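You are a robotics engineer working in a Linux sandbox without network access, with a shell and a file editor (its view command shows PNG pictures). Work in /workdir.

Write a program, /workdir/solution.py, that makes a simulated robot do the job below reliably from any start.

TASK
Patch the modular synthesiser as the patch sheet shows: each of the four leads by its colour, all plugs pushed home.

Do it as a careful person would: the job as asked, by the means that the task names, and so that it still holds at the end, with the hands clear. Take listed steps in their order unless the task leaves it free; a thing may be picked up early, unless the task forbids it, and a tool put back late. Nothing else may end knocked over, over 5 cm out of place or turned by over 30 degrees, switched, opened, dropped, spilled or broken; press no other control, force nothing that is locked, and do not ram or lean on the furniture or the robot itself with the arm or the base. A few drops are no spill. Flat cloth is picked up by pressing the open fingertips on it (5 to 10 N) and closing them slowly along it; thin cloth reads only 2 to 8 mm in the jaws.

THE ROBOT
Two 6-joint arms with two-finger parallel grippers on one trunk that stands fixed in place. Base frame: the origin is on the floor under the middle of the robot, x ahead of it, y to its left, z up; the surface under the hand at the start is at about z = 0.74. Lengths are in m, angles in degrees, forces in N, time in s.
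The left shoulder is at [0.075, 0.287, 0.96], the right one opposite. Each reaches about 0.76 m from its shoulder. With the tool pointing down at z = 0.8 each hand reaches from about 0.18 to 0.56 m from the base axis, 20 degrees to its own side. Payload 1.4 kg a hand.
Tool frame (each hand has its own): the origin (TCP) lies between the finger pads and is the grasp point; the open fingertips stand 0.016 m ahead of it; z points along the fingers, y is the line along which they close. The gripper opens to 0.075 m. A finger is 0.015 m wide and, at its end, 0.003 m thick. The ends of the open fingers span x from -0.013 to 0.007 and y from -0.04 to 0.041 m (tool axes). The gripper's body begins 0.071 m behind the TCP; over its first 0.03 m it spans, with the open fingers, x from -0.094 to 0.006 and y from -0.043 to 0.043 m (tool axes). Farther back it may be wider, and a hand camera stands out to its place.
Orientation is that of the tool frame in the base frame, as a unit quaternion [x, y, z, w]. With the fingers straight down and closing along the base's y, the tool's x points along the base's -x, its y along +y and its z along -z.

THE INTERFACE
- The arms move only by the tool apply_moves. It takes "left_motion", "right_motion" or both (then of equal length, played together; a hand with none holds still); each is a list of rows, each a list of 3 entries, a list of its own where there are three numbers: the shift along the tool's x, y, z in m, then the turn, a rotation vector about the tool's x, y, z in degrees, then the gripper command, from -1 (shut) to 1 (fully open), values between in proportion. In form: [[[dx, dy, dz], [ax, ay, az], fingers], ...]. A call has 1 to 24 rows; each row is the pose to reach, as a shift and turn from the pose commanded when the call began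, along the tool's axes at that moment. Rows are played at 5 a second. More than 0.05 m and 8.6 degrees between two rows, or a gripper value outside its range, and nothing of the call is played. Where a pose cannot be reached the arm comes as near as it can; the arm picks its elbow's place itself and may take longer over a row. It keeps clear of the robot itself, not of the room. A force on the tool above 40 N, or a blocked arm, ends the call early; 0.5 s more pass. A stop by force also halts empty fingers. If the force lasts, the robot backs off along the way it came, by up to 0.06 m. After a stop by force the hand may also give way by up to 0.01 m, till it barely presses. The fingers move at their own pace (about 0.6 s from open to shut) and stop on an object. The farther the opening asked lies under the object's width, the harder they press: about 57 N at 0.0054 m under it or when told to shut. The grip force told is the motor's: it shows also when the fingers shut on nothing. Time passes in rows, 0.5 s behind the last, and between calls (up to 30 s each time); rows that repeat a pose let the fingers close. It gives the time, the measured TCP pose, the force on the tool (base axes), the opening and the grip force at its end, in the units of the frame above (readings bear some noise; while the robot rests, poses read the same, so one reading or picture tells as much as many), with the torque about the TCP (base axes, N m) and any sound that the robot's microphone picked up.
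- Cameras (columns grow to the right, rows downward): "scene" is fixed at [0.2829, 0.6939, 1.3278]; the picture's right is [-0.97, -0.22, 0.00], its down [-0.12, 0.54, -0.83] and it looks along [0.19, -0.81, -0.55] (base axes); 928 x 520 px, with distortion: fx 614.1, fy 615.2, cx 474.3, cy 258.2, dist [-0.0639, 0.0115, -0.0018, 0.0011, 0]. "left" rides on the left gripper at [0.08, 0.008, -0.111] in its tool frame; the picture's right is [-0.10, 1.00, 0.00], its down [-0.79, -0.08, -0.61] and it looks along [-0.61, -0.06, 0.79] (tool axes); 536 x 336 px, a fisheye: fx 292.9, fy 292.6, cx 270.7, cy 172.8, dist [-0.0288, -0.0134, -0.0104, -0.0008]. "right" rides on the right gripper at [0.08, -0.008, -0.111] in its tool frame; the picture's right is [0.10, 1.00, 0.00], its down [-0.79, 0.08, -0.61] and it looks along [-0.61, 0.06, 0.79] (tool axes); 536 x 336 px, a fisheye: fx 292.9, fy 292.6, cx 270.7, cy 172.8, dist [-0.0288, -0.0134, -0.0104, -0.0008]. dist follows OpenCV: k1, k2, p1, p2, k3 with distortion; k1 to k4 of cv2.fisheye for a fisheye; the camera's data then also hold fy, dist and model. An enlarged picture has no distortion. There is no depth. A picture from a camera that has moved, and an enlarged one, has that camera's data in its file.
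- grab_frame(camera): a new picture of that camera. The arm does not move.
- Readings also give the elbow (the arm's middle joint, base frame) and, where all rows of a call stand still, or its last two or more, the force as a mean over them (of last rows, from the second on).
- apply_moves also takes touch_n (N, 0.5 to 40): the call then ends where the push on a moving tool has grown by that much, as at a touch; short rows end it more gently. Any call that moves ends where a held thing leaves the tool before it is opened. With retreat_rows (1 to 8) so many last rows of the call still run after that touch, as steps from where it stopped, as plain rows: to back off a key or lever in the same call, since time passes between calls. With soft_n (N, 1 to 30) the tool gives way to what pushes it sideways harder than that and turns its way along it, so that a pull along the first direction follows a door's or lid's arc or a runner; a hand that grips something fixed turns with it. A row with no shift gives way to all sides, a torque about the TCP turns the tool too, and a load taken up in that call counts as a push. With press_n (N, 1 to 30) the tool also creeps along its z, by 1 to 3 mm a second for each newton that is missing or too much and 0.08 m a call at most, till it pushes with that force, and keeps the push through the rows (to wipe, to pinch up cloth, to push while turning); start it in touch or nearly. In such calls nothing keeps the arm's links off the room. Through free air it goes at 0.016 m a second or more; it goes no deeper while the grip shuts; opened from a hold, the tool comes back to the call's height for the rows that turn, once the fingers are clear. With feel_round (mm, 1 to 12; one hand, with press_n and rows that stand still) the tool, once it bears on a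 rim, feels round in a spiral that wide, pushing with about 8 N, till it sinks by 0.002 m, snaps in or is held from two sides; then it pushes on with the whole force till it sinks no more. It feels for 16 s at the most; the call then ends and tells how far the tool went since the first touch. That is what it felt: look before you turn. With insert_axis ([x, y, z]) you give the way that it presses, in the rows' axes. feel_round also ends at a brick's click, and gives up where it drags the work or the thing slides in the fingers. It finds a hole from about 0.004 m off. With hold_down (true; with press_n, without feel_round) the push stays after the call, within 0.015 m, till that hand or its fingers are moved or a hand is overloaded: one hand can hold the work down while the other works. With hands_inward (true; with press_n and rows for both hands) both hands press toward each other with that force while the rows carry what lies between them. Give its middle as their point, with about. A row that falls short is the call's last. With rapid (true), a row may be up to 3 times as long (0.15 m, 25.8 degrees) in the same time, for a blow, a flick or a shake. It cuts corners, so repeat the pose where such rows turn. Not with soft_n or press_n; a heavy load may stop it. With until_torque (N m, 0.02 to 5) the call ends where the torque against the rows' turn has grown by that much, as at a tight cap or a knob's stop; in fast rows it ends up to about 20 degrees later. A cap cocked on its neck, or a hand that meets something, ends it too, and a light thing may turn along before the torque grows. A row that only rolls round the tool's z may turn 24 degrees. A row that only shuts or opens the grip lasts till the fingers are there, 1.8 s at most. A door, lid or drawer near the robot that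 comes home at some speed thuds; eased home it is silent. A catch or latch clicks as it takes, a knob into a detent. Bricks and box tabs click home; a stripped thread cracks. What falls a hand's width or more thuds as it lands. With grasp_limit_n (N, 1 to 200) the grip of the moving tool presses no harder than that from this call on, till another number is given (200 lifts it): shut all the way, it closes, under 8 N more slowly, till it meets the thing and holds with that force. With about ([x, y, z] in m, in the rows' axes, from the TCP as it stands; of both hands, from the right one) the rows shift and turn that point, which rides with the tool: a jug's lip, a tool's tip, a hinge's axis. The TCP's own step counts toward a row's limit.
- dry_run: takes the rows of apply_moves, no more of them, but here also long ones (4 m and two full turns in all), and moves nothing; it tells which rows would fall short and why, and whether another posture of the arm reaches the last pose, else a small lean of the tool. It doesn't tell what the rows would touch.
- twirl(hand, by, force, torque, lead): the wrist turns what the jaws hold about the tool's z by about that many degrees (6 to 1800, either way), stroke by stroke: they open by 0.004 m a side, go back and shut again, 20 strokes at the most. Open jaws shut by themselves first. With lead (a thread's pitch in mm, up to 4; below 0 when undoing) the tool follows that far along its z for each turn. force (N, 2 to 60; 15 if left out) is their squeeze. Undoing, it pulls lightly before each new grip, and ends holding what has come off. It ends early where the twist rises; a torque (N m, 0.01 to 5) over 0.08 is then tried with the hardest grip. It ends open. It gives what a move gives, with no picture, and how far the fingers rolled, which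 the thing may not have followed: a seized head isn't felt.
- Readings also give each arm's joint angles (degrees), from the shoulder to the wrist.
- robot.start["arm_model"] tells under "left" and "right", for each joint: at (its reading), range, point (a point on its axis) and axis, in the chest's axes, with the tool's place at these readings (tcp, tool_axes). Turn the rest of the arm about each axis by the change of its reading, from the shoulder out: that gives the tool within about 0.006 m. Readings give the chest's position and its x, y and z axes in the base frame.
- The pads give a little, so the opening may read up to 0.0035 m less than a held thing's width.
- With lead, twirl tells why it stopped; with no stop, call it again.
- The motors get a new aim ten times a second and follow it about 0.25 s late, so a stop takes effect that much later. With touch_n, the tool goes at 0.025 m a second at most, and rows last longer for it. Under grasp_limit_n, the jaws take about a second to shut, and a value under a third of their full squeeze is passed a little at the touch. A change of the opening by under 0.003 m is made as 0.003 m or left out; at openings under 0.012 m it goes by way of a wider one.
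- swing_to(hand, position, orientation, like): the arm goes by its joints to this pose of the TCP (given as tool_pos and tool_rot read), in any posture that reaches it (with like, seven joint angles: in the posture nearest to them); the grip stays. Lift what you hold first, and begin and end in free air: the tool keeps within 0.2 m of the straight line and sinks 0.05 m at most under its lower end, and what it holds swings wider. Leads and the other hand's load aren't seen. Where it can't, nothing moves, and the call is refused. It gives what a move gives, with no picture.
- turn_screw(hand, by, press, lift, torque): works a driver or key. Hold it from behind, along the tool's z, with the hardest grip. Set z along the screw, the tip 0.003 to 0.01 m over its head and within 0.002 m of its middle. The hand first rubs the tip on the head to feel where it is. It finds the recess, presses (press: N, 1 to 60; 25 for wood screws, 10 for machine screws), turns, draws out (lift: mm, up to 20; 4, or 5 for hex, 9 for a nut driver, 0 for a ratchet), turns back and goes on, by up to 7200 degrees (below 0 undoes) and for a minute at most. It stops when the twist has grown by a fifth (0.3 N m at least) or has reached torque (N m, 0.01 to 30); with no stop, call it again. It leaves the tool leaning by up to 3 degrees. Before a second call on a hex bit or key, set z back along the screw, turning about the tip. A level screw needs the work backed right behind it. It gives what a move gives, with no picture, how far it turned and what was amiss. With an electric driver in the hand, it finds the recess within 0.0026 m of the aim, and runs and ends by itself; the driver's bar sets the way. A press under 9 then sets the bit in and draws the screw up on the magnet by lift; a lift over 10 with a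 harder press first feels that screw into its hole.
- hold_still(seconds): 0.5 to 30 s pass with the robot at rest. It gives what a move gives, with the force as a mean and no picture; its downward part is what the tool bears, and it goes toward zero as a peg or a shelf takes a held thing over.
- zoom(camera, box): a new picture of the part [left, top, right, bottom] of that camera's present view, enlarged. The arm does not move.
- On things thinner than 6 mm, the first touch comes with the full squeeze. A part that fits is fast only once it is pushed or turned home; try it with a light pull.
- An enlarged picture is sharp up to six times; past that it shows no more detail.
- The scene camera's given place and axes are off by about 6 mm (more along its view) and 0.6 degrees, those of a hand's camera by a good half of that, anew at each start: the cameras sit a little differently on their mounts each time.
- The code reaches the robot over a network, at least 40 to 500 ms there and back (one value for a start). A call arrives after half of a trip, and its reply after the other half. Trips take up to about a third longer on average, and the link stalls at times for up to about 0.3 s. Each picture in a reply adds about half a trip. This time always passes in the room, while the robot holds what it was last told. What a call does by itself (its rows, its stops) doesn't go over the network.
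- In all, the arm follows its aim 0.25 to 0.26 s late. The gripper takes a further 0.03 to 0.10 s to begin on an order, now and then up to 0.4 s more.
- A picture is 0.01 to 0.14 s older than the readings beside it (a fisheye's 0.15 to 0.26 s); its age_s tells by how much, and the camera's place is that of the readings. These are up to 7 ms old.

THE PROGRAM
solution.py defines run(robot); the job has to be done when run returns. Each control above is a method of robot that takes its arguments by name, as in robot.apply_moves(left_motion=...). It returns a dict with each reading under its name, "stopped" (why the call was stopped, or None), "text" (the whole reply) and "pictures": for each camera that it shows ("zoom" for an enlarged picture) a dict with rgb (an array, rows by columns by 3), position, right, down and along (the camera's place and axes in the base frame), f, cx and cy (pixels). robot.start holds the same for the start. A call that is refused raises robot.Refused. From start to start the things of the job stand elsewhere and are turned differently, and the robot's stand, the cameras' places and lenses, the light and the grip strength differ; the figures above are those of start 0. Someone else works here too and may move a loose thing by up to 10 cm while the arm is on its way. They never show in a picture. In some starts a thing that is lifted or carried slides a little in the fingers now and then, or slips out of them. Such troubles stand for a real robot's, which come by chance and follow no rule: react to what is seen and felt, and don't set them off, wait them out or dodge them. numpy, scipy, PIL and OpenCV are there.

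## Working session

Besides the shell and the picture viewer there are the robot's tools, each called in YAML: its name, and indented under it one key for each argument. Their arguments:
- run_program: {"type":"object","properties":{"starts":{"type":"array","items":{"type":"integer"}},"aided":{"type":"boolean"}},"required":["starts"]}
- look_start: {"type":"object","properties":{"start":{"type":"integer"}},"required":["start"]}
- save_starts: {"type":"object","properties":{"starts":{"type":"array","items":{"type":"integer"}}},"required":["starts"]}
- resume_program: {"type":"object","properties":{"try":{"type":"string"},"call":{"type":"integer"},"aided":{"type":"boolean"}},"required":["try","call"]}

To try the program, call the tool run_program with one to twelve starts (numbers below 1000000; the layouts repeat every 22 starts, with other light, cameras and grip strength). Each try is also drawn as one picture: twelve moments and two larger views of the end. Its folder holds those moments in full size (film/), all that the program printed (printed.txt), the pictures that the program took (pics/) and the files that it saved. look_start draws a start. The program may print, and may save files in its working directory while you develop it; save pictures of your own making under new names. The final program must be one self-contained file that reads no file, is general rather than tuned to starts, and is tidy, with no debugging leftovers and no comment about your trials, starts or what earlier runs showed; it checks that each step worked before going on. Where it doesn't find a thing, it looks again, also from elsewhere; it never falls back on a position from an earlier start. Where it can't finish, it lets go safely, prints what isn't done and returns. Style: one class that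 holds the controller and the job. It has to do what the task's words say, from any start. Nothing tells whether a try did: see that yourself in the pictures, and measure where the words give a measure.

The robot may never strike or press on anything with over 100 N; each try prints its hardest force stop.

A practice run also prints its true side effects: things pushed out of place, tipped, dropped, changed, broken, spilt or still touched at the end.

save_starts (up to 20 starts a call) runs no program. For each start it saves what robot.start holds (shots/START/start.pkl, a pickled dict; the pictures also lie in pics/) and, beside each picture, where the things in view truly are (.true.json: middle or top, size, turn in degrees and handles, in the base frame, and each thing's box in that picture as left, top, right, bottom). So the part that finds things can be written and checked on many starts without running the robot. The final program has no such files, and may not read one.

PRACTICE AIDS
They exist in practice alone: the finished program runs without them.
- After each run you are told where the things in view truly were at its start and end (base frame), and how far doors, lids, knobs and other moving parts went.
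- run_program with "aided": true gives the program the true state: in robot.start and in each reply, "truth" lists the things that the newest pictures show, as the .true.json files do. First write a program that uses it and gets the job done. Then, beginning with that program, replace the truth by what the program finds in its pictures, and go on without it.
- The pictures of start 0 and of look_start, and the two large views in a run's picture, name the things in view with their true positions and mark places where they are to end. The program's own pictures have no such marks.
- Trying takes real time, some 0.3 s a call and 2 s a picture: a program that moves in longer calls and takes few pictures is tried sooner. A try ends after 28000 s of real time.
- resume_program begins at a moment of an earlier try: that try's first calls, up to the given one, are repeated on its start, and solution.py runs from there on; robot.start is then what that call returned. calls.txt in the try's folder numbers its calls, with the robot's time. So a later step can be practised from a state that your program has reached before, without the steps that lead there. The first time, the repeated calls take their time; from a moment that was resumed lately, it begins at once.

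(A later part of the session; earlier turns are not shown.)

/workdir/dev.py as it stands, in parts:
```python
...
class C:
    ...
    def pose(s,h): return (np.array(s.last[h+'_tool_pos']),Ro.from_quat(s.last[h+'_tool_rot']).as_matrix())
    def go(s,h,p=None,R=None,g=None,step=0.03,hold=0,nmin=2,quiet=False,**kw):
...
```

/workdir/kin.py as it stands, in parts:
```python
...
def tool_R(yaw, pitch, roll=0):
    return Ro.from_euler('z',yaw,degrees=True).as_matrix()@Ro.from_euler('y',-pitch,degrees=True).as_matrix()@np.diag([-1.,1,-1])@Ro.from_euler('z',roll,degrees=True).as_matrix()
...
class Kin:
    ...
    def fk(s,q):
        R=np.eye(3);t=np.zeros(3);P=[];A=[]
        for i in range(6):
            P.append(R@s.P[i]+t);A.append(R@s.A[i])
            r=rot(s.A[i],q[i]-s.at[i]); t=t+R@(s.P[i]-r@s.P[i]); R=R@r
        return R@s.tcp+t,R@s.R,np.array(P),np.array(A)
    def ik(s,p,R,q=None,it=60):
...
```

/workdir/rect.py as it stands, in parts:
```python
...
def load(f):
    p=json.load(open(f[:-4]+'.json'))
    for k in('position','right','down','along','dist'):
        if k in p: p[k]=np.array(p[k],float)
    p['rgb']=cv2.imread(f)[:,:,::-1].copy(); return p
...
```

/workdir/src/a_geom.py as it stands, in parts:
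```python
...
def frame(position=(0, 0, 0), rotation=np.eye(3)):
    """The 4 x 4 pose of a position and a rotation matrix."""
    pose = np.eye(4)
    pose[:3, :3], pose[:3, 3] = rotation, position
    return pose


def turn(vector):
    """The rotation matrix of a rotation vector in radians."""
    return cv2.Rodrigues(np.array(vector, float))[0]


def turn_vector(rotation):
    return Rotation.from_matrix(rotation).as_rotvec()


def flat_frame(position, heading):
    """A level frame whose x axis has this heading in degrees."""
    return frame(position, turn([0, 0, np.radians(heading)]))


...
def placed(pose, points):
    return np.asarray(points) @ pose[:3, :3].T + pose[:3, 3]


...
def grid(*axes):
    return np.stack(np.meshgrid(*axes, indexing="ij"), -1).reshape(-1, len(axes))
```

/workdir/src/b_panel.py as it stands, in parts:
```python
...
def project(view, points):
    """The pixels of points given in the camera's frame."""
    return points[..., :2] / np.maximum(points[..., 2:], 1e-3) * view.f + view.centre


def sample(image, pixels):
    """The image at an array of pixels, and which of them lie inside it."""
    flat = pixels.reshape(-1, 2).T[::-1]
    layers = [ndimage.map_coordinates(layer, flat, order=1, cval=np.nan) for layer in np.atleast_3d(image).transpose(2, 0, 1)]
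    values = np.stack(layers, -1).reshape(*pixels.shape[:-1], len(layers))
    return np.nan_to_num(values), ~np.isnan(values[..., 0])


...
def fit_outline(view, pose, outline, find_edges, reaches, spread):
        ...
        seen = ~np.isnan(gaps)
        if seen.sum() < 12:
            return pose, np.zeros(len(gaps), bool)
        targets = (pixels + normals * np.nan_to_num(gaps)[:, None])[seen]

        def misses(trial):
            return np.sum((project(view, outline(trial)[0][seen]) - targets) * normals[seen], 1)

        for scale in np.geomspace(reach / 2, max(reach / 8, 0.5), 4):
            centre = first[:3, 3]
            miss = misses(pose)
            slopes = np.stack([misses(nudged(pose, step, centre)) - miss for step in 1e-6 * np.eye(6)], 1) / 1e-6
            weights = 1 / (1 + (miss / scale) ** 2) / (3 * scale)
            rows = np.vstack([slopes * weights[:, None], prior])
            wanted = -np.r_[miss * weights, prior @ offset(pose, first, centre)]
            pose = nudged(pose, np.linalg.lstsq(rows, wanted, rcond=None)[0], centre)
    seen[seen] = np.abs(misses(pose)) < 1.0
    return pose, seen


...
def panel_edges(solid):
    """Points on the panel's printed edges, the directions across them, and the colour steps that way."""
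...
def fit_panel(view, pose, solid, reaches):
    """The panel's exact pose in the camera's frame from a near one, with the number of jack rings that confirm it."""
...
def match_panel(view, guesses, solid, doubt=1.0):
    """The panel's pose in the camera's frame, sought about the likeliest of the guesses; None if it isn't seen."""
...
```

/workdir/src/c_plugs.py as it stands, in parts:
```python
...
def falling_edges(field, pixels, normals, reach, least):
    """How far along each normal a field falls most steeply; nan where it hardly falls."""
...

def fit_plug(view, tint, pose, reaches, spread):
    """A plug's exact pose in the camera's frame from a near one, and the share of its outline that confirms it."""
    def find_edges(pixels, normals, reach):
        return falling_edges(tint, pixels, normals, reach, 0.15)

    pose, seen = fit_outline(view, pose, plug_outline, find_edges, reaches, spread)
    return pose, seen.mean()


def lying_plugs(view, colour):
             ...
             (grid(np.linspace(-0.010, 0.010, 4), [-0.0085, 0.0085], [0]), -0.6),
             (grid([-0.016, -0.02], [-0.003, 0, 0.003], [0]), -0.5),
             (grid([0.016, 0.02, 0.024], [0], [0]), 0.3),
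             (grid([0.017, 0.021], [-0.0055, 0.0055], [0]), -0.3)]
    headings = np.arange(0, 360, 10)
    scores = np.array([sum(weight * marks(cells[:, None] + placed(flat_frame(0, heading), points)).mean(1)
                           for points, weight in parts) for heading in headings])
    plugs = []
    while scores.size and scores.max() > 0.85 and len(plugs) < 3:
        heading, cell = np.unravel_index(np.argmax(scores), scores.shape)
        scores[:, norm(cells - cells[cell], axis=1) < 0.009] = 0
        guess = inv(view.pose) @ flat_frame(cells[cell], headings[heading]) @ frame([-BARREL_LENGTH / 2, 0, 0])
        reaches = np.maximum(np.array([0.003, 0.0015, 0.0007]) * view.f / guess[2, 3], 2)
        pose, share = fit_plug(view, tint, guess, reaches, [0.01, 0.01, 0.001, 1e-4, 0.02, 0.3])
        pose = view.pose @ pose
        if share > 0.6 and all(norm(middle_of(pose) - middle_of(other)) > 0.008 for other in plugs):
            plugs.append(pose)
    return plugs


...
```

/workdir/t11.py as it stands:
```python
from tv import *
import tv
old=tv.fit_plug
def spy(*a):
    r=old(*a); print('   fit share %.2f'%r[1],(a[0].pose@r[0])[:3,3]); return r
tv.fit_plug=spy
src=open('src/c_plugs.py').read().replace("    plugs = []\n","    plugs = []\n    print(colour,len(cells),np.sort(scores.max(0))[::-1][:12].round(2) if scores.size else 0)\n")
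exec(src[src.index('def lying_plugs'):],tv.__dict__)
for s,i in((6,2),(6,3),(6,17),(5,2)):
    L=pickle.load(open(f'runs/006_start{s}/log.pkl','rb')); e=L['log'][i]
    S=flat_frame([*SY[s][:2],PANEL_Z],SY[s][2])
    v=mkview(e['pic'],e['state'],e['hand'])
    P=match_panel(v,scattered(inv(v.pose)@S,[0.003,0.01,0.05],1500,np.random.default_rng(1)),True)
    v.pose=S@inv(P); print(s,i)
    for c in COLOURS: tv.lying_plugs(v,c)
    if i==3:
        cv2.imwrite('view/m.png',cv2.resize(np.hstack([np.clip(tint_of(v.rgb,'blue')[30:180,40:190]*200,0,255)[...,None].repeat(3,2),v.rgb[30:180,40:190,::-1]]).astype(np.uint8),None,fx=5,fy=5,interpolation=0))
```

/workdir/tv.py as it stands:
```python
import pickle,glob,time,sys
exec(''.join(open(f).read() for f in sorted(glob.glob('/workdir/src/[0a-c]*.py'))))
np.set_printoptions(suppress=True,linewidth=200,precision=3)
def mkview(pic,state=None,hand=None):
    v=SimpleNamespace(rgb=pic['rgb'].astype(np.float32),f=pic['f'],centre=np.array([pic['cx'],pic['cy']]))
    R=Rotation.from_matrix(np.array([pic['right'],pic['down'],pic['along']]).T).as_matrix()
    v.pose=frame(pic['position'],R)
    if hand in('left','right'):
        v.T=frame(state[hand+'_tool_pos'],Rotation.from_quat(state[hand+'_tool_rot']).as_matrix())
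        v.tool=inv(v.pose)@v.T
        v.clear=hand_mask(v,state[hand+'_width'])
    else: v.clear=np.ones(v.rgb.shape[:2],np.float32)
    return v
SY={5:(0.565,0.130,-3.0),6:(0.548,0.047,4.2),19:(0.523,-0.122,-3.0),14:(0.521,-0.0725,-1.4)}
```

View /workdir/view/m.png

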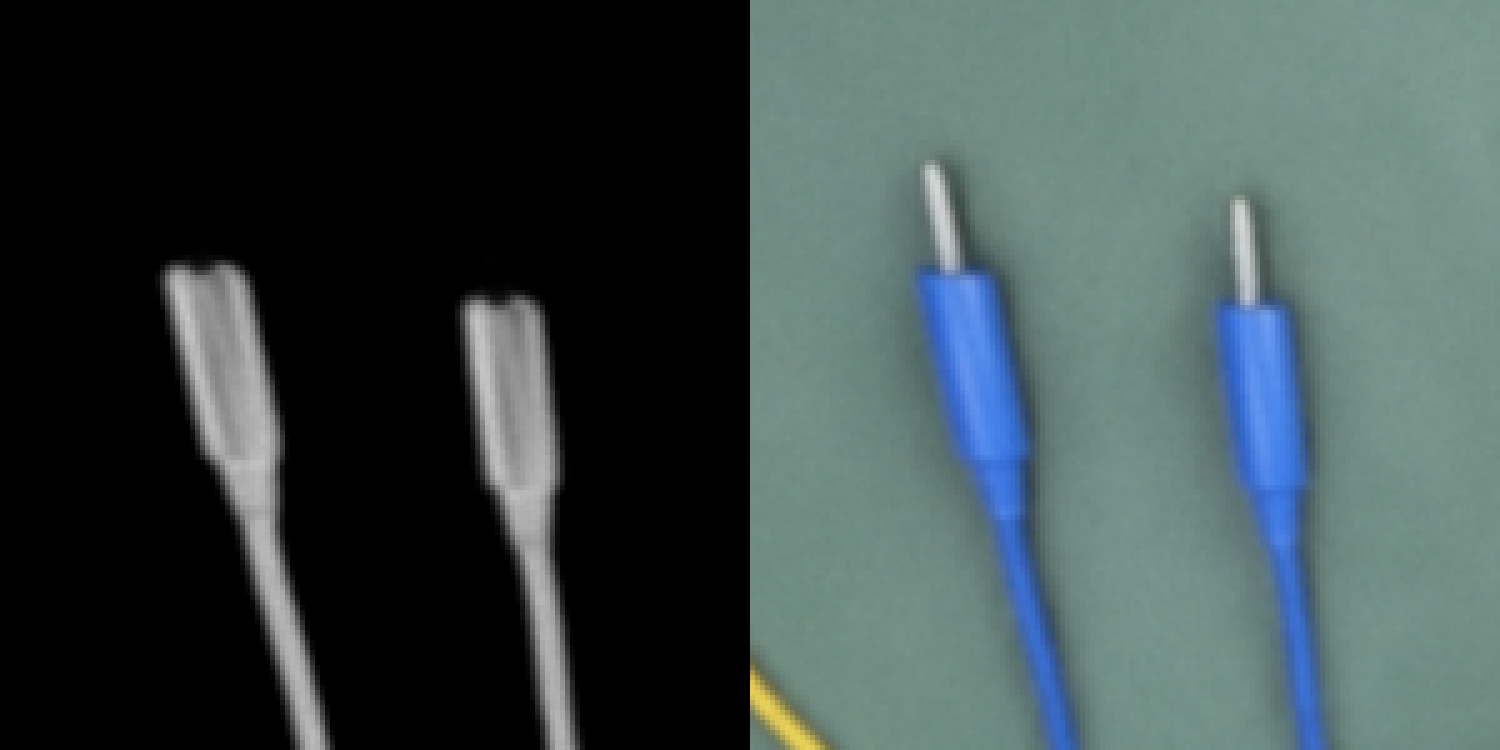

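```bash
cd /workdir; python - <<'E'
s=open('src/b_panel.py').read()
s=s.replace("max(reach / 8, 0.5), 4)","max(reach / 8, reaches[-1] / 4), 4)").replace("np.abs(misses(pose)) < 1.0","np.abs(misses(pose)) < reaches[-1] / 2")
open('src/b_panel.py','w').write(s)
s=open('src/c_plugs.py').read()
s=s.replace('''def fit_plug(view, tint, pose, reaches, spread):
    """A plug's exact pose in the camera's frame from a near one, and the share of its outline that confirms it."""
    def find_edges(pixels, normals, reach):
        return falling_edges(tint, pixels, normals, reach, 0.15)

    pose, seen''','''def fit_plug(view, tint, pose, spread):
    """A plug's exact pose in the camera's frame from a near one, and the share of its outline that confirms it."""
    field = tint * view.rgb.sum(2)
    level = np.median(sample(field, project(view, placed(pose, grid(np.linspace(0.003, 0.023, 9), [0], [0]))))[0])

    def find_edges(pixels, normals, reach):
        return falling_edges(field, pixels, normals, reach, 0.08 * max(level, 40))

    reaches = np.maximum(np.array([0.003, 0.0015, 0.0008, 0.0005]) * view.f / pose[2, 3], 3)
    pose, seen''')
s=s.replace('''        reaches = np.maximum(np.array([0.003, 0.0015, 0.0007]) * view.f / guess[2, 3], 2)
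''','').replace("fit_plug(view, tint, guess, reaches, [","fit_plug(view, tint, guess, [")
s=s.replace("norm(cells - cells[cell], axis=1) < 0.009]","norm(cells - cells[cell], axis=1) < 0.011]").replace("scores.max() > 0.85 and len(plugs) < 3","scores.max() > 0.9").replace("share > 0.6 and","share > 0.7 and")
open('src/c_plugs.py','w').write(s)
E
python t11.py | head -50; python t10.py
```

```text
6 2
red 76 [1.18 1.17 1.16 1.16 1.12 1.09 1.08 1.05 1.04 1.02 1.02 1.02]
   fit share 1.00 [0.402 0.131 0.745]
   fit share 1.00 [0.38  0.168 0.745]
blue 109 [1.27 1.25 1.23 1.21 1.2  1.15 1.15 1.12 1.12 1.12 1.1  1.1 ]
   fit share 1.00 [ 0.363 -0.039  0.745]
   fit share 1.00 [0.373 0.004 0.745]
yellow 93 [1.13 1.11 1.05 1.04 1.03 1.02 1.01 1.01 1.01 0.99 0.98 0.96]
   fit share 0.69 [ 0.313 -0.122  0.745]
   fit share 0.52 [ 0.325 -0.162  0.745]
green 92 [1.2  1.19 1.17 1.13 1.13 1.12 1.11 1.11 1.1  1.08 1.08 1.06]
   fit share 0.97 [0.304 0.299 0.745]
   fit share 1.00 [0.321 0.258 0.745]
6 3
red 79 [1.2  1.2  1.18 1.16 1.16 1.15 1.14 1.1  1.07 1.05 1.05 1.03]
   fit share 1.00 [0.402 0.13  0.745]
   fit share 1.00 [0.379 0.167 0.745]
blue 111 [1.27 1.26 1.24 1.23 1.22 1.19 1.17 1.16 1.16 1.14 1.1  1.09]
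   fit share 1.00 [0.373 0.005 0.745]
   fit share 1.00 [ 0.363 -0.038  0.745]
yellow 0 0
green 0 0
6 17
red 68 [1.21 1.16 1.12 1.12 1.05 1.04 1.03 1.02 1.   1.   1.   1.  ]
   fit share 0.81 [0.402 0.13  0.745]
   fit share 0.43 [0.379 0.168 0.745]
   fit share 0.50 [0.435 0.154 0.745]
blue 105 [1.28 1.28 1.27 1.21 1.19 1.18 1.17 1.17 1.16 1.13 1.12 1.08]
   fit share 1.00 [0.373 0.005 0.745]
   fit share 1.00 [ 0.364 -0.038  0.745]
   fit share 0.55 [ 0.402 -0.043  0.745]
yellow 78 [1.2  1.15 1.15 1.13 1.13 1.09 1.08 1.07 1.06 1.06 1.04 1.04]
   fit share 1.00 [ 0.315 -0.121  0.745]
   fit share 1.00 [ 0.321 -0.165  0.745]
green 0 0
5 2
red 73 [1.2  1.19 1.17 1.13 1.13 1.12 1.07 1.03 1.03 1.03 1.01 1.01]
   fit share 1.00 [0.306 0.198 0.745]
   fit share 1.00 [0.319 0.156 0.745]
blue 96 [1.13 1.12 1.11 1.08 1.08 1.07 1.07 1.01 1.01 1.   0.99 0.99]
   fit share 1.00 [0.344 0.033 0.745]
   fit share 1.00 [0.339 0.077 0.745]
yellow 24 [0.73 0.72 0.72 0.72 0.71 0.7  0.65 0.65 0.65 0.65 0.65 0.64]
green 140 [1.27 1.26 1.25 1.24 1.19 1.18 1.14 1.11 1.11 1.09 1.03 1.02]
   fit share 0.95 [0.345 0.348 0.745]
   fit share 0.90 [0.367 0.386 0.745]
5 2 l cal 0.2s r(2 2 0|-0) r(1 2 0|0) b(1 1 0|-0) b(1 2 0|-0) g(1 1 0|-0) g(2 1 0|-0)
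5 3 l cal 0.1s b(-1 1 0|-0) b(-1 2 0|-0)
5 4 l cal 0.2s r(-1 1 0|0) r(-0 1 0|1) b(-1 0 0|0) b(-1 1 0|0)
5 5 l cal 0.1s
5 10 l cal 0.1s
5 11 l cal 0.2s r(1 1 0|0)
5 12 l raw 0.2s r(-4 -9 0|3) r(-3 -7 0|3) b(2 -4 0|2) b(0 -4 0|3) g(-12 -13 0|2)
5 13 l raw 0.3s b(-5 -1 0|2) b(-3 -1 0|2)
5 17 r cal 0.2s b(2 1 0|2) b(2 0 0|2) y(1 1 0|0) y(1 0 0|0)
5 18 r cal 0.2s b(-0 1 0|-0) y(-1 1 0|0) y(-1 1 0|0)
5 19 r raw 0.2s b(2 7 0|1) b(2 4 0|-1) y(-1 -0 0|-2)
5 20 r cal 0.1s
5 25 r cal 0.1s
5 26 r cal 0.2s r(-1 4 0|2) r(-3 4 0|0) b(-0 1 0|4) b(-1 2 0|3) y(-0 -1 0|3) y(-0 -0 0|-0)
5 27 r raw 0.3s r(4 5 0|0) b(3 2 0|2) y(-1 -3 0|1) y(-2 -4 0|1)
5 28 r raw 0.2s y(1 -5 0|1)
6 2 l cal 0.3s r(1 2 0|-1) r(1 3 0|-1) b(-0 0 0|-0) b(1 0 0|-1) g(1 4 0|-2) g(1 3 0|-2)
6 3 l cal 0.2s r(1 1 0|-0) r(1 1 0|-1) b(0 1 0|-0) b(0 1 0|-0)
6 4 l cal 0.2s r(1 0 0|-0) r(1 1 0|-0) b(0 1 0|-0) b(-0 1 0|-1)
6 5 l cal 0.1s
6 10 l cal 0.1s
6 11 l cal 0.2s r(1 0 0|-0) r(1 0 0|-0) b(1 -0 0|0)
6 12 l raw 0.3s r(-6 1 0|-0) y(-4 -2 0|4) g(-8 3 0|1) g(-8 2 0|-1)
6 13 l raw 0.2s y(-4 -4 0|1)
6 17 r cal 0.3s r(1 1 0|-1) b(1 1 0|-0) b(1 1 0|-0) y(1 1 0|1) y(0 1 0|2)
6 18 r cal 0.2s b(-0 1 0|-1) b(0 1 0|-1)
6 19 r cal 0.3s r(6 5 0|-174) b(-1 1 0|-1) b(-1 1 0|0) y(-2 1 0|1) y(-1 1 0|1)
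6 20 r cal 0.1s
6 25 r cal 0.1s
6 26 r cal 0.3s r(2 2 0|4) r(1 2 0|1) b(1 1 0|2) b(1 2 0|1) y(2 1 0|-0) y(1 2 0|0)
6 27 r raw 0.3s r(4 16 0|-2) b(-7 12 0|-4) y(-14 16 0|-3) y(-11 15 0|-3)
6 28 r raw 0.3s b(-10 7 0|-4) y(-13 11 0|-3)
19 2 l cal 0.3s r(2 -0 -1|-1) r(3 -1 0|-0) r(436 119 -1|73) b(440 178 0|-113) g(5 -2 0|-1) g(5 -1 0|-1) g(436 -116 0|124) g(437 -97 0|-63)
19 3 l cal 0.2s r(1 -0 0|0) b(440 180 0|-112) b(438 161 0|67) g(435 -115 0|122) g(437 -95 0|-60)
19 4 l raw 0.2s r(-2 -0 0|-0) r(-4 -0 -1|-2) g(2 1 0|-2)
19 5 l cal 0.2s
19 10 l cal 0.1s
19 11 l cal 0.3s r(-4 1 0|0) g(0 7 0|-2) g(-1 7 0|-3)
19 12 l raw 0.2s r(-3 -1 0|-0) r(-5 -1 -1|-2) b(-6 0 0|-0) g(2 0 0|-2) g(1 2 0|-3)
19 13 l raw 0.2s r(-4 -3 -1|-2) b(-6 -2 0|-1) g(2 -1 0|-2)
19 17 r cal 0.3s r(1 1 -1|-0) r(1 0 0|0) g(0 2 0|-1)
19 18 r cal 0.1s r(-0 0 -1|-0)
19 19 r cal 0.1s r(-0 1 -1|0) r(-0 0 0|0)
19 20 r cal 0.1s
19 25 r raw 0.3s b(409 170 0|-118) y(470 298 0|45) g(406 -91 0|-64) g(404 -107 0|116)
19 26 r cal 0.1s r(1 1 -1|1) r(1 1 0|0)
19 27 r raw 0.4s r(-12 -10 -1|-1) r(-11 -9 0|-1) b(-19 -11 0|-2) b(-18 -9 0|-2) y(-23 -18 0|-4) g(-7 -4 0|-3) g(-8 -2 0|-3)
19 28 r raw 0.3s r(-6 -10 -1|-1) r(-5 -8 0|-0) b(-14 -14 0|3) b(-14 -11 0|-3) g(-3 -2 0|-3) g(-5 0 0|-3)
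14 2 l cal 0.3s r(2 -1 0|0) r(2 -1 0|-0) b(1 -1 0|-0) b(359 205 0|86) b(358 223 0|-94) g(1 -0 0|-0) g(1 -0 0|-0) g(385 -113 0|-46) g(387 -131 0|135)
14 3 l cal 0.3s r(1 -1 0|0) r(1 -1 0|0) b(358 205 0|85) b(357 224 0|-96) g(385 -131 0|134) g(384 -110 0|-48)
14 4 l cal 0.2s r(1 -1 0|0) r(1 -0 0|-0) g(1 -1 0|-0) g(2 -1 0|-0)
14 5 l cal 0.1s
14 10 l cal 0.1s
14 11 l cal 0.2s r(1 -1 0|0) r(1 -1 0|-0) g(1 -0 0|-0) g(2 -0 0|-0)
14 12 l raw 0.2s r(3 -8 0|0) b(3 -13 0|-1) g(0 -7 0|0)
14 13 l raw 0.2s
14 17 r cal 0.3s r(1 0 0|-0) r(1 0 0|-1) b(1 -1 0|-0) b(1 -0 0|-0) y(1 -0 0|-0) y(0 0 0|-0)
14 18 r cal 0.2s r(0 0 0|-0) r(0 0 0|-0) b(0 -0 0|-0)
14 19 r cal 0.2s r(0 1 0|-0) r(-0 1 0|-1) b(-0 -0 0|-0) b(0 -1 0|-0)
14 20 r cal 0.1s
14 25 r cal 0.1s
14 26 r cal 0.2s r(1 1 0|-0) r(1 1 0|2) b(1 0 0|-0) b(2 -0 0|-0)
14 27 r raw 0.3s b(0 18 0|1) b(-0 16 0|1) y(-2 -21 0|2) y(3 20 0|1)
14 28 r raw 0.2s b(-2 15 0|1)
```

```bash
cd /workdir; cat > t12.py <<'E'
from tv import *
from kin import Kin
D=[]
for s in SY:
    L=pickle.load(open(f'runs/006_start{s}/log.pkl','rb'))
    for e in L['log']:
        h=e['hand']
        if h=='scene':continue
        k=Kin(L['start']['arm_model'][h]); st=e['state']
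        q=np.radians(np.array(st[h+'_joint angles'])[[0,1,3,4,5,6]])
        p,R,P,A=k.fk(q); J=np.vstack([np.cross(A,p-P).T,A.T])
        pc,Rc=e['cmd'][h]
        err=np.r_[np.array(st[h+'_tool_pos'])-pc,turn_vector(Rotation.from_quat(st[h+'_tool_rot']).as_matrix()@Rc.T)]
        w=np.r_[st[h+'_force'],st[h+'_ft_torque']]
        D.append(np.r_[np.linalg.solve(J,err),J.T@w])
D=np.array(D)
for j in range(6):
    a,b=D[:,j],D[:,6+j]; print(j,'dq sd %.3f deg'%np.degrees(a.std()),'tau sd %.3f'%b.std(),'corr %.2f'%np.corrcoef(a,b)[0,1],'K %.1f  %.1f'%(np.polyfit(a,b,1)[0],1/np.polyfit(b,a,1)[0]))
# the pressing readings of run 005
st=pickle.load(open('shots/3/start.pkl','rb')); k=Kin(st['arm_model']['left'])
from kin import tool_R
for pos,rv,F in(([0.5239,0.1168,0.8099],[1,-5.2,2],[-13.9,3.2,13.8]),([0.5256,0.1164,0.8034],[1.9,-6.5,2.7],[-22.8,4.5,22.4])):
    R=turn(np.radians(rv))@tool_R(-3,52); q,_=k.ik(np.array(pos),R); p,R,P,A=k.fk(q); J=np.vstack([np.cross(A,p-P).T,A.T]); print(np.degrees(q),J.T@np.r_[F,0,0,0])
E
python t12.py; grep -n "" runs/005_start3/calls.txt | sed -n 26,40p | cut -c1-250
```

```text
0 dq sd 0.166 deg tau sd 0.216 corr -0.07 K -4.9  -1135.4
1 dq sd 0.352 deg tau sd 0.252 corr -0.11 K -4.5  -376.3
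2 dq sd 0.440 deg tau sd 0.427 corr 0.31 K 17.2  179.7
3 dq sd 0.335 deg tau sd 0.291 corr -0.17 K -8.3  -297.9
4 dq sd 0.295 deg tau sd 0.092 corr 0.04 K 0.8  422.9
5 dq sd 0.233 deg tau sd 0.040 corr 0.19 K 1.9  50.7
[ 27.846  35.447 118.783 -28.161 112.958  14.454] [ 1.062 -4.496  0.582  0.117  0.477 -0.143]
[ 28.414  37.246 118.882 -30.946 114.825  14.042] [ 2.09  -7.205  1.039  0.057  0.794 -0.23 ]
26:26 33.7 s zoom
27:27 35.4 s apply_moves
28:28 35.6 s zoom
29:29 35.9 s zoom
30:30 37.6 s apply_moves
31:31 37.8 s zoom
32:32 38.2 s zoom
33:33 40.3 s apply_moves
34:34 40.5 s zoom
35:35 42.0 s apply_moves
36:36 42.2 s grab_frame
37:37 42.6 s zoom
```

```bash
cd /workdir; cat > solution.py <<'E'
import sys; sys.path.insert(0,'/workdir')
from dev import *
def run(robot):
    c=C(robot); log=[]; t0=time.time()
    for h,sg in(('left',1),):
        R=tool_R(-10*sg,40); p=np.array([0.38,sg*0.02,0.80])
        c.go('right',[0.24,-0.36,1.0],tool_R(0,0),quiet=True)
        c.go(h,p,R,g=-1,hold=2)
        for z in (0.77,0.76,0.75,0.74):
            p[2]=z; c.go(h,p,R,hold=1)
            log.append((h,c.cmd[h],{k:v for k,v in c.last.items() if k not in('pictures','truth')}))
        for d,yaw,pitch in(((0,0,-.01),0,0),((0,0,-.02),0,-4),((-0.02,0,-.03),0,-8),((-0.03,0,-.045),0,-12),((-0.03,0.02,-.045),0,-12),((-0.03,-0.02,-.045),5,-12),((-0.03,0.0,-.045),-5,-12),((-0.01,0,-.02),0,-4),((0,0,0),0,0),((0,0,0.03),0,0)):
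            c.go(h,p+d,tool_R(-10*sg+yaw,40+pitch),hold=2,step=0.01)
            log.append((h,c.cmd[h],{k:v for k,v in c.last.items() if k not in('pictures','truth')}))
        c.go(h,[0.38,0.1,0.95],tool_R(0,0))
        m=c.go(h,[0.62,0.1,0.95],tool_R(0,0)); print(m['text'])
        c.cmd[h]=c.pose(h)
        m=c.go(h,c.cmd[h][0]+[-0.1,0,0])
    print('wall',t0,time.time())
    pickle.dump(dict(log=log,model=robot.start['arm_model']),open('log.pkl','wb'))
E
```

```text
(no output)
```

run_program:
  starts: [19,5]

```text
start 19: the program ran to its end; ended at 29 s after 19 calls; force stops 0; side effects: none; picture: runs/007_start19/film.png
truly, at the start (base frame, m): red synthesiser lead middle [0.428, -0.061, 0.743]; red patch plug middle [0.335, -0.074, 0.745], turned -69.0 degrees; red patch plug middle [0.351, -0.115, 0.746], turned -69.0 degrees; yellow synthesiser lead middle [0.337, -0.23, 0.743]; yellow patch plug middle [0.249, -0.262, 0.745], turned -56.0 degrees; yellow patch plug middle [0.273, -0.299, 0.745], turned -57.0 degrees; green synthesiser lead middle [0.339, 0.062, 0.743]; green patch plug middle [0.279, 0.135, 0.745], turned -126.0 degrees; green patch plug middle [0.253, 0.099, 0.745], turned -126.0 degrees; blue synthesiser lead middle [0.338, -0.133, 0.743]; blue patch plug middle [0.245, -0.135, 0.745], turned -75.0 degrees; blue patch plug middle [0.256, -0.178, 0.745], turned -75.0 degrees; amplifier knob middle [0.539, -0.243, 0.805], turned to -0.0 degrees (shut -135.0, open 135.0); envelope knob middle [0.542, -0.183, 0.805], turned to -0.0 degrees (shut -135.0, open 135.0); wave knob middle [0.545, -0.123, 0.805], turned to -0.0 degrees (shut -135.0, open 135.0); modular synthesiser middle [0.523, -0.122,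 0.77], turned -93.0 degrees
truly, at the end (base frame, m): red synthesiser lead middle [0.428, -0.061, 0.743]; red patch plug middle [0.335, -0.074, 0.745], turned -69.0 degrees; red patch plug middle [0.351, -0.115, 0.746], turned -69.0 degrees; yellow synthesiser lead middle [0.337, -0.23, 0.743]; yellow patch plug middle [0.249, -0.262, 0.745], turned -56.0 degrees; yellow patch plug middle [0.273, -0.299, 0.745], turned -57.0 degrees; green synthesiser lead middle [0.339, 0.063, 0.743]; green patch plug middle [0.279, 0.135, 0.745], turned -126.0 degrees; green patch plug middle [0.252, 0.1, 0.745], turned -126.0 degrees; blue synthesiser lead middle [0.338, -0.133, 0.743]; blue patch plug middle [0.245, -0.135, 0.745], turned -75.0 degrees; blue patch plug middle [0.256, -0.178, 0.745], turned -75.0 degrees; oscillator knob middle [0.551, -0.003, 0.805], turned to -0.0 degrees (shut -135.0, open 135.0); filter knob middle [0.548, -0.063, 0.805], turned to -0.0 degrees (shut -135.0, open 135.0); wave knob middle [0.545, -0.123, 0.805], turned to -0.0 degrees (shut -135.0, open 135.0); modular synthesiser middle [0.523, -0.122, 0.77], turned -93.0 degrees
truly, parts that move: amplifier knob turns from -135 (shut) to 135 (open) degrees: -0 at the start, -0 to -0 on the way, -0 at the end; envelope knob turns from -135 (shut) to 135 (open) degrees: -0 at the start, -0 to -0 on the way, -0 at the end; wave knob turns from -135 (shut) to 135 (open) degrees: -0 at the start, -0 to -0 on the way, -0 at the end; oscillator knob turns from -135 (shut) to 135 (open) degrees: -0 at the start, -0 to -0 on the way, -0 at the end; filter knob turns from -135 (shut) to 135 (open) degrees: -0 at the start, -0 to -0 on the way, -0 at the end
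 13.3 real 1.8 pos [0.3789, 0.0159, 0.7551] err [18.9 -4.1 45.1] [ 1.4 -5.7  0. ] F [-10.4, 7.5, 26.9] w 0.0 45.7 None []
left t 14.7 real 1.2 pos [0.3775, 0.0172, 0.7508] err [27.5 -2.8 55.8] [ 2.3 -8.  -0.2] F [-13.2, 10.2, 34.0] w 0.0 45.6 None []
left t 16.2 real 1.6 pos [0.3781, 0.0191, 0.7503] err [ 28.1 -20.9  55.3] [-1.4 -8.  -0.1] F [-13.6, 7.1, 33.4] w 0.0 46.7 None []
left t 18.2 real 2.0 pos [0.3767, 0.0127, 0.7529] err [26.7 12.7 57.9] [ 6.3 -7.6  0.4] F [-11.3, 8.3, 33.4] w 0.0 45.3 None []
left t 19.6 real 1.8 pos [0.3783, 0.0167, 0.7506] err [28.3 -3.3 55.6] [ 2.8 -8.3  1. ] F [-13.4, 8.6, 34.5] w 0.0 46.1 None []
left t 21.3 real 1.9 pos [0.3799, 0.0164, 0.7549] err [ 9.9 -3.6 34.9] [ 1.5 -3.9 -0.4] F [-11.7, 6.6, 25.0] w 0.0 46.0 None []
left t 22.9 real 1.4 pos [0.3801, 0.0171, 0.7559] err [ 0.1 -2.9 15.9] [ 1.1 -1.1 -0.2] F [-8.7, 2.5, 13.3] w 0.0 46.6 None []
left t 24.6 real 1.5 pos [0.3793, 0.0202, 0.7686] err [-0.7  0.2 -1.4] [ 0.5 -0.4  0.1] F [0.6, 0.0, 0.1] w 0.0 46.1 None []
left t 26.6 real 1.8 pos [0.3792, 0.0995, 0.9505] err [-0.8 -0.5  0.5] [ 0.1 -0.2  0. ] F [-2.4, 0.4, -1.5] w 0.0 45.5 None []
left t 27.6 real 0.7 pos [0.4336, 0.1003, 0.9494] err [-186.4    0.3   -0.6] [ 0.  -0.2  0.2] F [-4.1, 2.2, -1.1] w 0.0 45.4 None ['left hand out of reach, approached as far as the arm can: row 2 (row 2: joint 4 at its end (1 is at the shoulder); short by 0.006 m and 0.0 degrees)']
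time: 27.6
left_tool_pos: [0.4336, 0.1003, 0.9494]
left_tool_rot: [-0.002, 1.0, 0.0, 0.002]
left_force: [-4.1, 2.2, -1.1]
left_ft_torque: [0.03, -0.02, 0.03]
left_width: 0.0
left_finger_force: 45.4
left_joint angles: [25.5, 47.7, 0.0, 44.1, 88.0, 90.1, 25.8]
left_elbow: [0.2539, 0.2071, 1.1379]
left hand out of reach, approached as far as the arm can: row 2 (row 2: joint 4 at its end (1 is at the shoulder); short by 0.006 m and 0.0 degrees)
right_tool_pos: [0.244, -0.3601, 0.9983]
right_tool_rot: [0.0, 1.0, -0.001, -0.001]
right_force: [0.4, -0.3, 0.6]
right_ft_torque: [0.02, -0.02, -0.02]
right_width: 0.075
right_finger_force: 0.2
right_joint angles: [-14.7, -7.8, 0.0, 107.7, 80.1, 90.1, -14.7]
right_elbow: [0.0448, -0.296, 1.222]
left joints allow a turn about the tool's z of: [10.0, -90.0]
chest position: [-0.0, 0.0, 0.9599]
chest axes: [[1.0, 0.0, 0.0], [0.0, 1.0, 0.0], [0.0, 0.0, 1.0]]
left t 28.9 real 1.0 pos [0.3351, 0.1011, 0.9471] err [ 1.5  0.8 -2.3] [ 0.   0.2 -0.2] F [2.3, -1.7, 0.2] w 0.0 45.8 None []
wall 1798678425.633419 1798678451.4533486

start 5: the program ran to its end; ended at 37 s after 19 calls; force stops 0; side effects: none; picture: runs/007_start5/film.png
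truly, at the start (base frame, m): red synthesiser lead middle [0.408, 0.205, 0.743]; red patch plug middle [0.314, 0.199, 0.745], turned -73.0 degrees; red patch plug middle [0.327, 0.157, 0.745], turned -73.0 degrees; yellow synthesiser lead middle [0.446, -0.12, 0.743]; yellow patch plug middle [0.355, -0.096, 0.745], turned -91.0 degrees; yellow patch plug middle [0.354, -0.14, 0.745], turned -91.0 degrees; green synthesiser lead middle [0.442, 0.314, 0.743]; green patch plug middle [0.374, 0.38, 0.745], turned -120.0 degrees; green patch plug middle [0.352, 0.342, 0.745], turned -120.0 degrees; blue synthesiser lead middle [0.441, 0.066, 0.743]; blue patch plug middle [0.348, 0.076, 0.745], turned -83.0 degrees; blue patch plug middle [0.353, 0.033, 0.745], turned -83.0 degrees; oscillator knob middle [0.593, 0.248, 0.805], turned to -0.0 degrees (shut -135.0, open 135.0); filter knob middle [0.59, 0.188, 0.805], turned to -0.0 degrees (shut -135.0, open 135.0); wave knob middle [0.587, 0.129, 0.805], turned to -0.0 degrees (shut -135.0, open 135.0); modular synthesiser middle [0.565, 0.13, 0.77], turned -93.0 degrees
truly, at the end (base frame, m): red synthesiser lead middle [0.408, 0.205, 0.743]; red patch plug middle [0.314, 0.199, 0.745], turned -73.0 degrees; red patch plug middle [0.327, 0.157, 0.745], turned -73.0 degrees; yellow synthesiser lead middle [0.446, -0.12, 0.743]; yellow patch plug middle [0.355, -0.096, 0.745], turned -91.0 degrees; yellow patch plug middle [0.354, -0.14, 0.745], turned -91.0 degrees; green synthesiser lead middle [0.442, 0.314, 0.743]; green patch plug middle [0.374, 0.38, 0.745], turned -120.0 degrees; green patch plug middle [0.352, 0.342, 0.745], turned -120.0 degrees; blue synthesiser lead middle [0.441, 0.066, 0.743];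 blue patch plug middle [0.348, 0.076, 0.745], turned -83.0 degrees; blue patch plug middle [0.353, 0.033, 0.745], turned -83.0 degrees; envelope knob middle [0.584, 0.069, 0.805], turned to -0.0 degrees (shut -135.0, open 135.0); wave knob middle [0.587, 0.129, 0.805], turned to -0.0 degrees (shut -135.0, open 135.0); modular synthesiser middle [0.565, 0.13, 0.77], turned -93.0 degrees; amplifier knob middle [0.582, 0.009, 0.805], turned to -0.0 degrees (shut -135.0, open 135.0)
truly, parts that move: oscillator knob turns from -135 (shut) to 135 (open) degrees: -0 at the start, -0 to -0 on the way, -0 at the end; filter knob turns from -135 (shut) to 135 (open) degrees: -0 at the start, -0 to -0 on the way, -0 at the end; wave knob turns from -135 (shut) to 135 (open) degrees: -0 at the start, -0 to -0 on the way, -0 at the end; amplifier knob turns from -135 (shut) to 135 (open) degrees: -0 at the start, -0 to -0 on the way, -0 at the end; envelope knob turns from -135 (shut) to 135 (open) degrees: -0 at the start, -0 to -0 on the way, -0 at the end
[]
left t 18.1 real 1.3 pos [0.38, 0.0186, 0.7568] err [20.  -1.4 46.8] [ 2.6 -6.2  0. ] F [-11.0, 5.5, 29.7] w 0.0 42.7 None []
left t 19.8 real 1.8 pos [0.3788, 0.0193, 0.7519] err [28.8 -0.7 56.9] [ 3.4 -8.3  0. ] F [-12.0, 6.9, 34.2] w 0.0 42.4 None []
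left t 21.7 real 1.7 pos [0.379, 0.0217, 0.7523] err [ 29.  -18.3  57.3] [-0.8 -8.2  0. ] F [-13.4, 5.8, 34.5] w 0.0 42.6 None []
left t 24.1 real 2.0 pos [0.3792, 0.0158, 0.754] err [29.2 15.8 59. ] [ 7.3 -8.4  0.5] F [-9.0, 7.7, 31.4] w 0.0 42.1 None []
left t 25.8 real 1.9 pos [0.3789, 0.0194, 0.752] err [28.9 -0.6 57. ] [ 3.5 -9.   1.2] F [-12.1, 6.7, 35.3] w 0.0 42.2 None []
left t 27.8 real 2.0 pos [0.3804, 0.0191, 0.7574] err [10.4 -0.9 37.4] [ 2.5 -3.9 -0.2] F [-11.7, 5.5, 25.0] w 0.0 42.9 None []
left t 29.7 real 1.7 pos [0.3809, 0.0202, 0.7589] err [ 0.9  0.2 18.9] [ 1.7 -1.6 -0.3] F [-8.9, 2.9, 15.7] w 0.0 42.0 None []
left t 31.8 real 2.3 pos [0.3797, 0.0225, 0.7669] err [-0.3  2.5 -3.1] [ 0.9 -0.1  0.2] F [-0.4, -0.2, -0.9] w 0.0 42.1 None []
left t 34.1 real 1.6 pos [0.379, 0.1007, 0.9504] err [-1.   0.7  0.4] [ 0.2 -0.2  0. ] F [-3.0, 1.3, -0.6] w 0.0 42.5 None []
left t 35.3 real 0.7 pos [0.4338, 0.0988, 0.9496] err [-186.2   -1.2   -0.4] [-0.3 -0.7  0.1] F [3.1, -1.9, 0.3] w 0.0 42.5 None ['left hand out of reach, approached as far as the arm can: row 2 (row 2: joint 4 at its end (1 is at the shoulder); short by 0.007 m and 0.0 degrees)']
time: 35.3
left_tool_pos: [0.4338, 0.0988, 0.9496]
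left_tool_rot: [-0.001, 1.0, -0.003, 0.006]
left_force: [3.1, -1.9, 0.3]
left_ft_torque: [0.0, 0.0, 0.01]
left_width: 0.0
left_finger_force: 42.5
left_joint angles: [25.7, 47.1, 0.0, 45.1, 87.1, 90.1, 25.8]
left_elbow: [0.252, 0.2068, 1.1399]
left hand out of reach, approached as far as the arm can: row 2 (row 2: joint 4 at its end (1 is at the shoulder); short by 0.007 m and 0.0 degrees)
right_tool_pos: [0.2402, -0.3612, 0.9993]
right_tool_rot: [0.0, 1.0, -0.007, 0.001]
right_force: [0.1, 0.4, -0.1]
right_ft_torque: [0.04, 0.01, -0.03]
right_width: 0.0749
right_finger_force: 0.1
right_joint angles: [-14.8, -8.8, 0.0, 108.3, 80.2, 90.7, -14.7]
right_elbow: [0.04, -0.2949, 1.2213]
left joints allow a turn about the tool's z of: [10.0, -90.0]
chest position: [0.0, 0.0001, 0.96]
chest axes: [[1.0, 0.0, 0.0], [0.0, 1.0, 0.0], [0.0, 0.0, 1.0]]
left t 37.2 real 1.6 pos [0.3332, 0.1008, 0.949] err [-0.6  2.  -0.6] [ 0.3  0.6 -0.1] F [3.7, -2.1, 0.4] w 0.0 42.1 None []
wall 1798678425.633723 1798678455.3705947
```

```bash
cd /workdir; cat > t13.py <<'E'
from tv import *
from kin import Kin
for s in (19,5):
    L=pickle.load(open(f'runs/007_start{s}/log.pkl','rb')); D=[]
    for h,(pc,Rc),st in L['log']:
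        k=Kin(L['model'][h])
        q=np.radians(np.array(st[h+'_joint angles'])[[0,1,3,4,5,6]])
        p,R,P,A=k.fk(q); J=np.vstack([np.cross(A,p-P).T,A.T])
        qc,_=k.ik(pc,Rc,q)
        w=np.r_[st[h+'_force'],st[h+'_ft_torque']]
        D.append(np.r_[q-qc,J.T@w]); print(np.degrees(q-qc).round(1),(J.T@w).round(2),w)
    D=np.array(D)
    print([np.polyfit(D[:,j],D[:,6+j],1).round(2) for j in range(6)])
E
python t13.py
```

```text
[ 0.  -0.4 -0.4  0.6 -0.4  0.2] [ 0.37 -0.09 -0.28 -0.17 -0.16  0.07] [-0.1  -1.1  -0.2  -0.03 -0.01  0.01]
[-0.1 -0.4 -0.2  0.3 -0.4  0.1] [ 0.23  0.35  0.54  0.28 -0.08  0.02] [-1.3   0.3  -0.3   0.01  0.    0.04]
[ 0.  -1.1 -0.2  1.2 -0.3  0.1] [ 0.42 -1.73  0.04  0.2   0.05 -0.03] [-3.6   1.9   6.2  -0.04  0.03 -0.01]
[ 0.3 -2.8 -0.2  2.9  0.4 -0.1] [ 0.51 -3.83  0.01  0.43  0.36 -0.1 ] [-7.1   4.5  13.7   0.    0.06  0.05]
[ 0.9 -4.4 -0.1  4.3  1.6 -0.3] [ 1.18 -6.08  0.08  0.72  0.53 -0.21] [-11.9    6.7   21.9    0.06   0.1    0.04]
[ 1.5 -5.9  0.2  4.8  3.  -0.9] [ 1.65 -7.82  0.13  1.28  0.55 -0.27] [-15.6    8.5   28.     0.03   0.08   0.04]
[ 0.5 -6.3 -1.   3.6  4.9 -2.2] [ 0.63 -8.23 -1.33  0.59  0.91 -0.4 ] [-10.4    7.5   26.9    0.08   0.05  -0.07]
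[ 0.4 -7.7 -1.   4.   6.8 -3.1] [  0.49 -10.21  -1.26   1.18   1.29  -0.48] [-13.2   10.2   34.     0.07  -0.02   0.  ]
[ 1.2 -7.3 -1.8  2.2  4.7 -1.1] [  1.46 -10.31  -1.96   0.42   0.63  -0.18] [-13.6    7.1   33.4    0.11   0.02   0.1 ]
[ 0.  -7.5 -1.6  7.5  9.4 -3.5] [  0.63 -10.52  -2.07   1.39   1.52  -0.58] [-11.3    8.3   33.4    0.11   0.08  -0.01]
[ 0.7 -7.5 -1.8  5.1  7.9 -2. ] [  1.01 -10.64  -1.84   0.87   1.11  -0.38] [-13.4    8.6   34.5    0.11   0.     0.05]
[ 0.8 -5.1 -0.6  3.5  3.6 -1.7] [ 1.2  -7.43 -0.81  0.54  0.64 -0.25] [-11.7    6.6   25.     0.03   0.07   0.  ]
[ 0.8 -2.5 -0.6  2.9  1.6 -0.3] [ 1.64 -3.73 -0.03  0.42  0.02 -0.09] [-8.7   2.5  13.3   0.09  0.03  0.02]
[ 0.3  0.3  0.  -0.2  0.8  0.1] [-0.23 -0.11 -0.18 -0.09  0.13  0.02] [ 0.6   0.    0.1   0.03 -0.02  0.06]
[array([58.41,  0.24]), array([80.23,  0.13]), array([69.82,  0.15]), array([11.64, -0.04]), array([8.84, 0.06]), array([ 8.84, -0.04])]
[-0.2 -0.2 -0.2  0.3 -0.  -0. ] [-0.02 -0.58 -0.48 -0.2   0.05  0.01] [ 0.3  -0.2   1.3   0.    0.01  0.  ]
[-0.1 -0.2 -0.1  0.2 -0.  -0. ] [-0.1  -0.42 -0.08  0.02  0.09 -0.01] [-0.3   0.5   1.4   0.02  0.03  0.02]
[-0.1 -1.8 -0.1  1.9  0.3 -0.1] [ 0.35 -2.23  0.12  0.34  0.23 -0.07] [-4.6   2.8   8.2   0.03  0.02  0.04]
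[ 0.4 -3.4 -0.1  3.4  1.4 -0.4] [ 1.48 -4.84 -0.17  0.5   0.18 -0.09] [-10.     3.9   17.1    0.06   0.11   0.06]
[ 0.8 -4.9 -0.   4.8  2.3 -0.9] [ 1.89 -6.42  0.14  0.84  0.37 -0.19] [-14.     6.2   23.3    0.06   0.12   0.04]
[ 1.7 -6.  -0.4  6.2  4.1 -1.5] [ 2.51 -8.03 -0.41  1.14  0.38 -0.24] [-16.1    6.    28.     0.16   0.09   0.08]
[ 0.6 -6.4 -1.3  4.4  5.9 -2.7] [ 1.33 -9.44 -2.34  0.3   0.9  -0.37] [-11.     5.5   29.7    0.22   0.09   0.  ]
[ 0.5 -7.6 -1.5  4.9  7.9 -3.3] [  1.13 -10.8   -2.51   0.67   1.2   -0.44] [-12.     6.9   34.2    0.24   0.06   0.04]
[ 1.1 -7.7 -1.8  2.6  5.2 -1.4] [  1.83 -10.84  -2.59   0.23   0.63  -0.27] [-13.4    5.8   34.5    0.26   0.05   0.05]
[-0.1 -7.5 -1.6  7.4 10.6 -3.9] [  0.05 -10.01  -2.29   1.17   1.85  -0.63] [-9.    7.7  31.4   0.28  0.06  0.05]
[ 0.9 -7.7 -1.4  4.8  8.9 -2.2] [  1.19 -11.26  -2.83   0.42   1.21  -0.41] [-12.1    6.7   35.3    0.26   0.05   0.07]
[ 0.8 -5.4 -1.1  5.1  4.3 -1.9] [ 1.53 -7.48 -1.06  0.55  0.65 -0.32] [-11.7    5.5   25.     0.18   0.07   0.  ]
[ 0.8 -3.1 -0.2  3.2  2.2 -0.9] [ 1.49 -4.54 -0.4   0.34  0.24 -0.12] [-8.9   2.9  15.7   0.15  0.05  0.07]
[ 0.   0.6 -0.1  0.1  0.6 -0.2] [ 0.18  0.37  0.27  0.1  -0.08  0.  ] [-0.4  -0.2  -0.9   0.01 -0.03  0.  ]
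[array([83.83,  0.29]), array([79.01, -0.13]), array([94.8 ,  0.14]), array([ 8.96, -0.09]), array([ 8.74, -0.02]), array([ 8.51, -0.02])]
```

```bash
cd /workdir; df -h . | tail -1; cat > t14.py <<'E'
from tv import *
ims=[]
for s in SY:
    L=pickle.load(open(f'runs/006_start{s}/log.pkl','rb'))
    S=flat_frame([*SY[s][:2],PANEL_Z],SY[s][2])
    for i in (2,5,10,17,20,25):
        e=L['log'][i]; v=mkview(e['pic'],e['state'],e['hand']); t=time.time()
        if i in(10,25):
            G=np.array([flat_frame([x,y,z],h)@frame(0,turn([0,-np.radians(58),0])) for x,y,z,h in grid(np.arange(0.68,0.85,0.04),np.arange(-0.3,0.31,0.012),np.arange(0.82,1.0,0.012),[-15,0,15])])
            P=match_panel(v,inv(v.pose)@G,False,2.0); solid=False
        else:
            G=np.array([flat_frame([x,y,PANEL_Z],h) for x,y,h in grid(np.arange(0.42,0.68,0.012),np.arange(-0.3,0.31,0.012),np.arange(-20,21,8))])
            P=match_panel(v,inv(v.pose)@G,True); solid=True
        im=(v.rgb*(0.6+0.4*v.clear[...,None])).astype(np.uint8)
        if P is None: print(s,i,'none',len(G),round(time.time()-t,1))
        else:
            W=v.pose@P; print(s,i,len(G),round(time.time()-t,1),W[:3,3],Rotation.from_matrix(W[:3,:3]).as_euler('ZYX',degrees=True).round(1),fit_panel(v,P,solid,(2,))[1:],SY[s])
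            for p in project(v,placed(P,panel_edges(solid)[0])): cv2.circle(im,tuple(np.clip(p,-99,999).round().astype(int)),0,(255,0,255),-1)
        if not solid: ims.append(im[:400])
cv2.imwrite('view/m.png',np.vstack([np.hstack(ims[k:k+3]) for k in (0,3,5)])[:,:,::-1])
E
python t14.py
```

```text
/dev/vda        252G  1.8G   80G   3% /
5 2 6732 0.3 [0.569 0.13  0.796] [-0.5 -0.8 -1.8] (7, 293) (0.565, 0.13, -3.0)
5 5 6732 0.4 [0.57  0.121 0.797] [-1.2 -1.1 -3.2] (13, 483) (0.565, 0.13, -3.0)
5 10 12240 0.6 [0.682 0.147 0.93 ] [ 10.6 -60.1  -7.4] (5, 383) (0.565, 0.13, -3.0)
5 17 6732 0.7 [0.566 0.124 0.806] [-4.   0.3  0.5] (3, 136) (0.565, 0.13, -3.0)
5 20 6732 0.3 [0.564 0.128 0.809] [-3.6  0.1  1.1] (8, 328) (0.565, 0.13, -3.0)
5 25 12240 0.6 [0.675 0.084 0.932] [  0.6 -59.7   2.4] (5, 353) (0.565, 0.13, -3.0)
6 2 6732 0.3 [0.546 0.049 0.797] [ 5.4 -0.1 -0.2] (8, 301) (0.548, 0.047, 4.2)
6 5 6732 0.3 [0.546 0.044 0.799] [ 5.3 -0.1 -0.8] (13, 492) (0.548, 0.047, 4.2)
6 10 none 12240 1.1
6 17 6732 0.3 [0.548 0.054 0.803] [ 2.2 -0.3  3.2] (6, 251) (0.548, 0.047, 4.2)
6 20 6732 0.4 [0.549 0.06  0.803] [ 3.5 -0.4  4.2] (10, 419) (0.548, 0.047, 4.2)
6 25 12240 0.7 [0.658 0.034 0.936] [-18.  -58.7   7.8] (6, 377) (0.548, 0.047, 4.2)
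19 2 6732 0.7 [ 0.523 -0.124  0.794] [-4.1  0.6  0.3] (4, 175) (0.523, -0.122, -3.0)
19 5 6732 0.3 [ 0.529 -0.123  0.799] [-3.6  0.2  0.7] (8, 304) (0.523, -0.122, -3.0)
19 10 12240 1.0 [ 0.626 -0.077  0.925] [ -7.7 -59.8   1.1] (3, 350) (0.523, -0.122, -3.0)
19 17 6732 0.3 [ 0.51  -0.137  0.794] [-4.9  1.9 -1.5] (7, 315) (0.523, -0.122, -3.0)
19 20 6732 0.3 [ 0.512 -0.129  0.794] [-4.6  2.  -0.3] (10, 400) (0.523, -0.122, -3.0)
19 25 12240 0.6 [ 0.613 -0.148  0.908] [ -7.5 -57.6  -0.2] (4, 376) (0.523, -0.122, -3.0)
14 2 6732 0.3 [ 0.525 -0.079  0.811] [-1.1 -1.7 -1.5] (7, 234) (0.521, -0.0725, -1.4)
14 5 6732 0.3 [ 0.524 -0.081  0.813] [-1.2 -1.8 -2.2] (9, 354) (0.521, -0.0725, -1.4)
14 10 12240 0.6 [ 0.641 -0.044  0.947] [  7.3 -61.7  -5.4] (5, 341) (0.521, -0.0725, -1.4)
14 17 6732 0.3 [ 0.522 -0.053  0.8  ] [ 0.7 -0.8  2. ] (7, 302) (0.521, -0.0725, -1.4)
14 20 6732 0.3 [ 0.526 -0.06   0.803] [ 0.8 -1.   1.2] (13, 506) (0.521, -0.0725, -1.4)
14 25 12240 0.6 [ 0.643 -0.086  0.937] [  3.9 -61.6   0. ] (5, 363) (0.521, -0.0725, -1.4)
```

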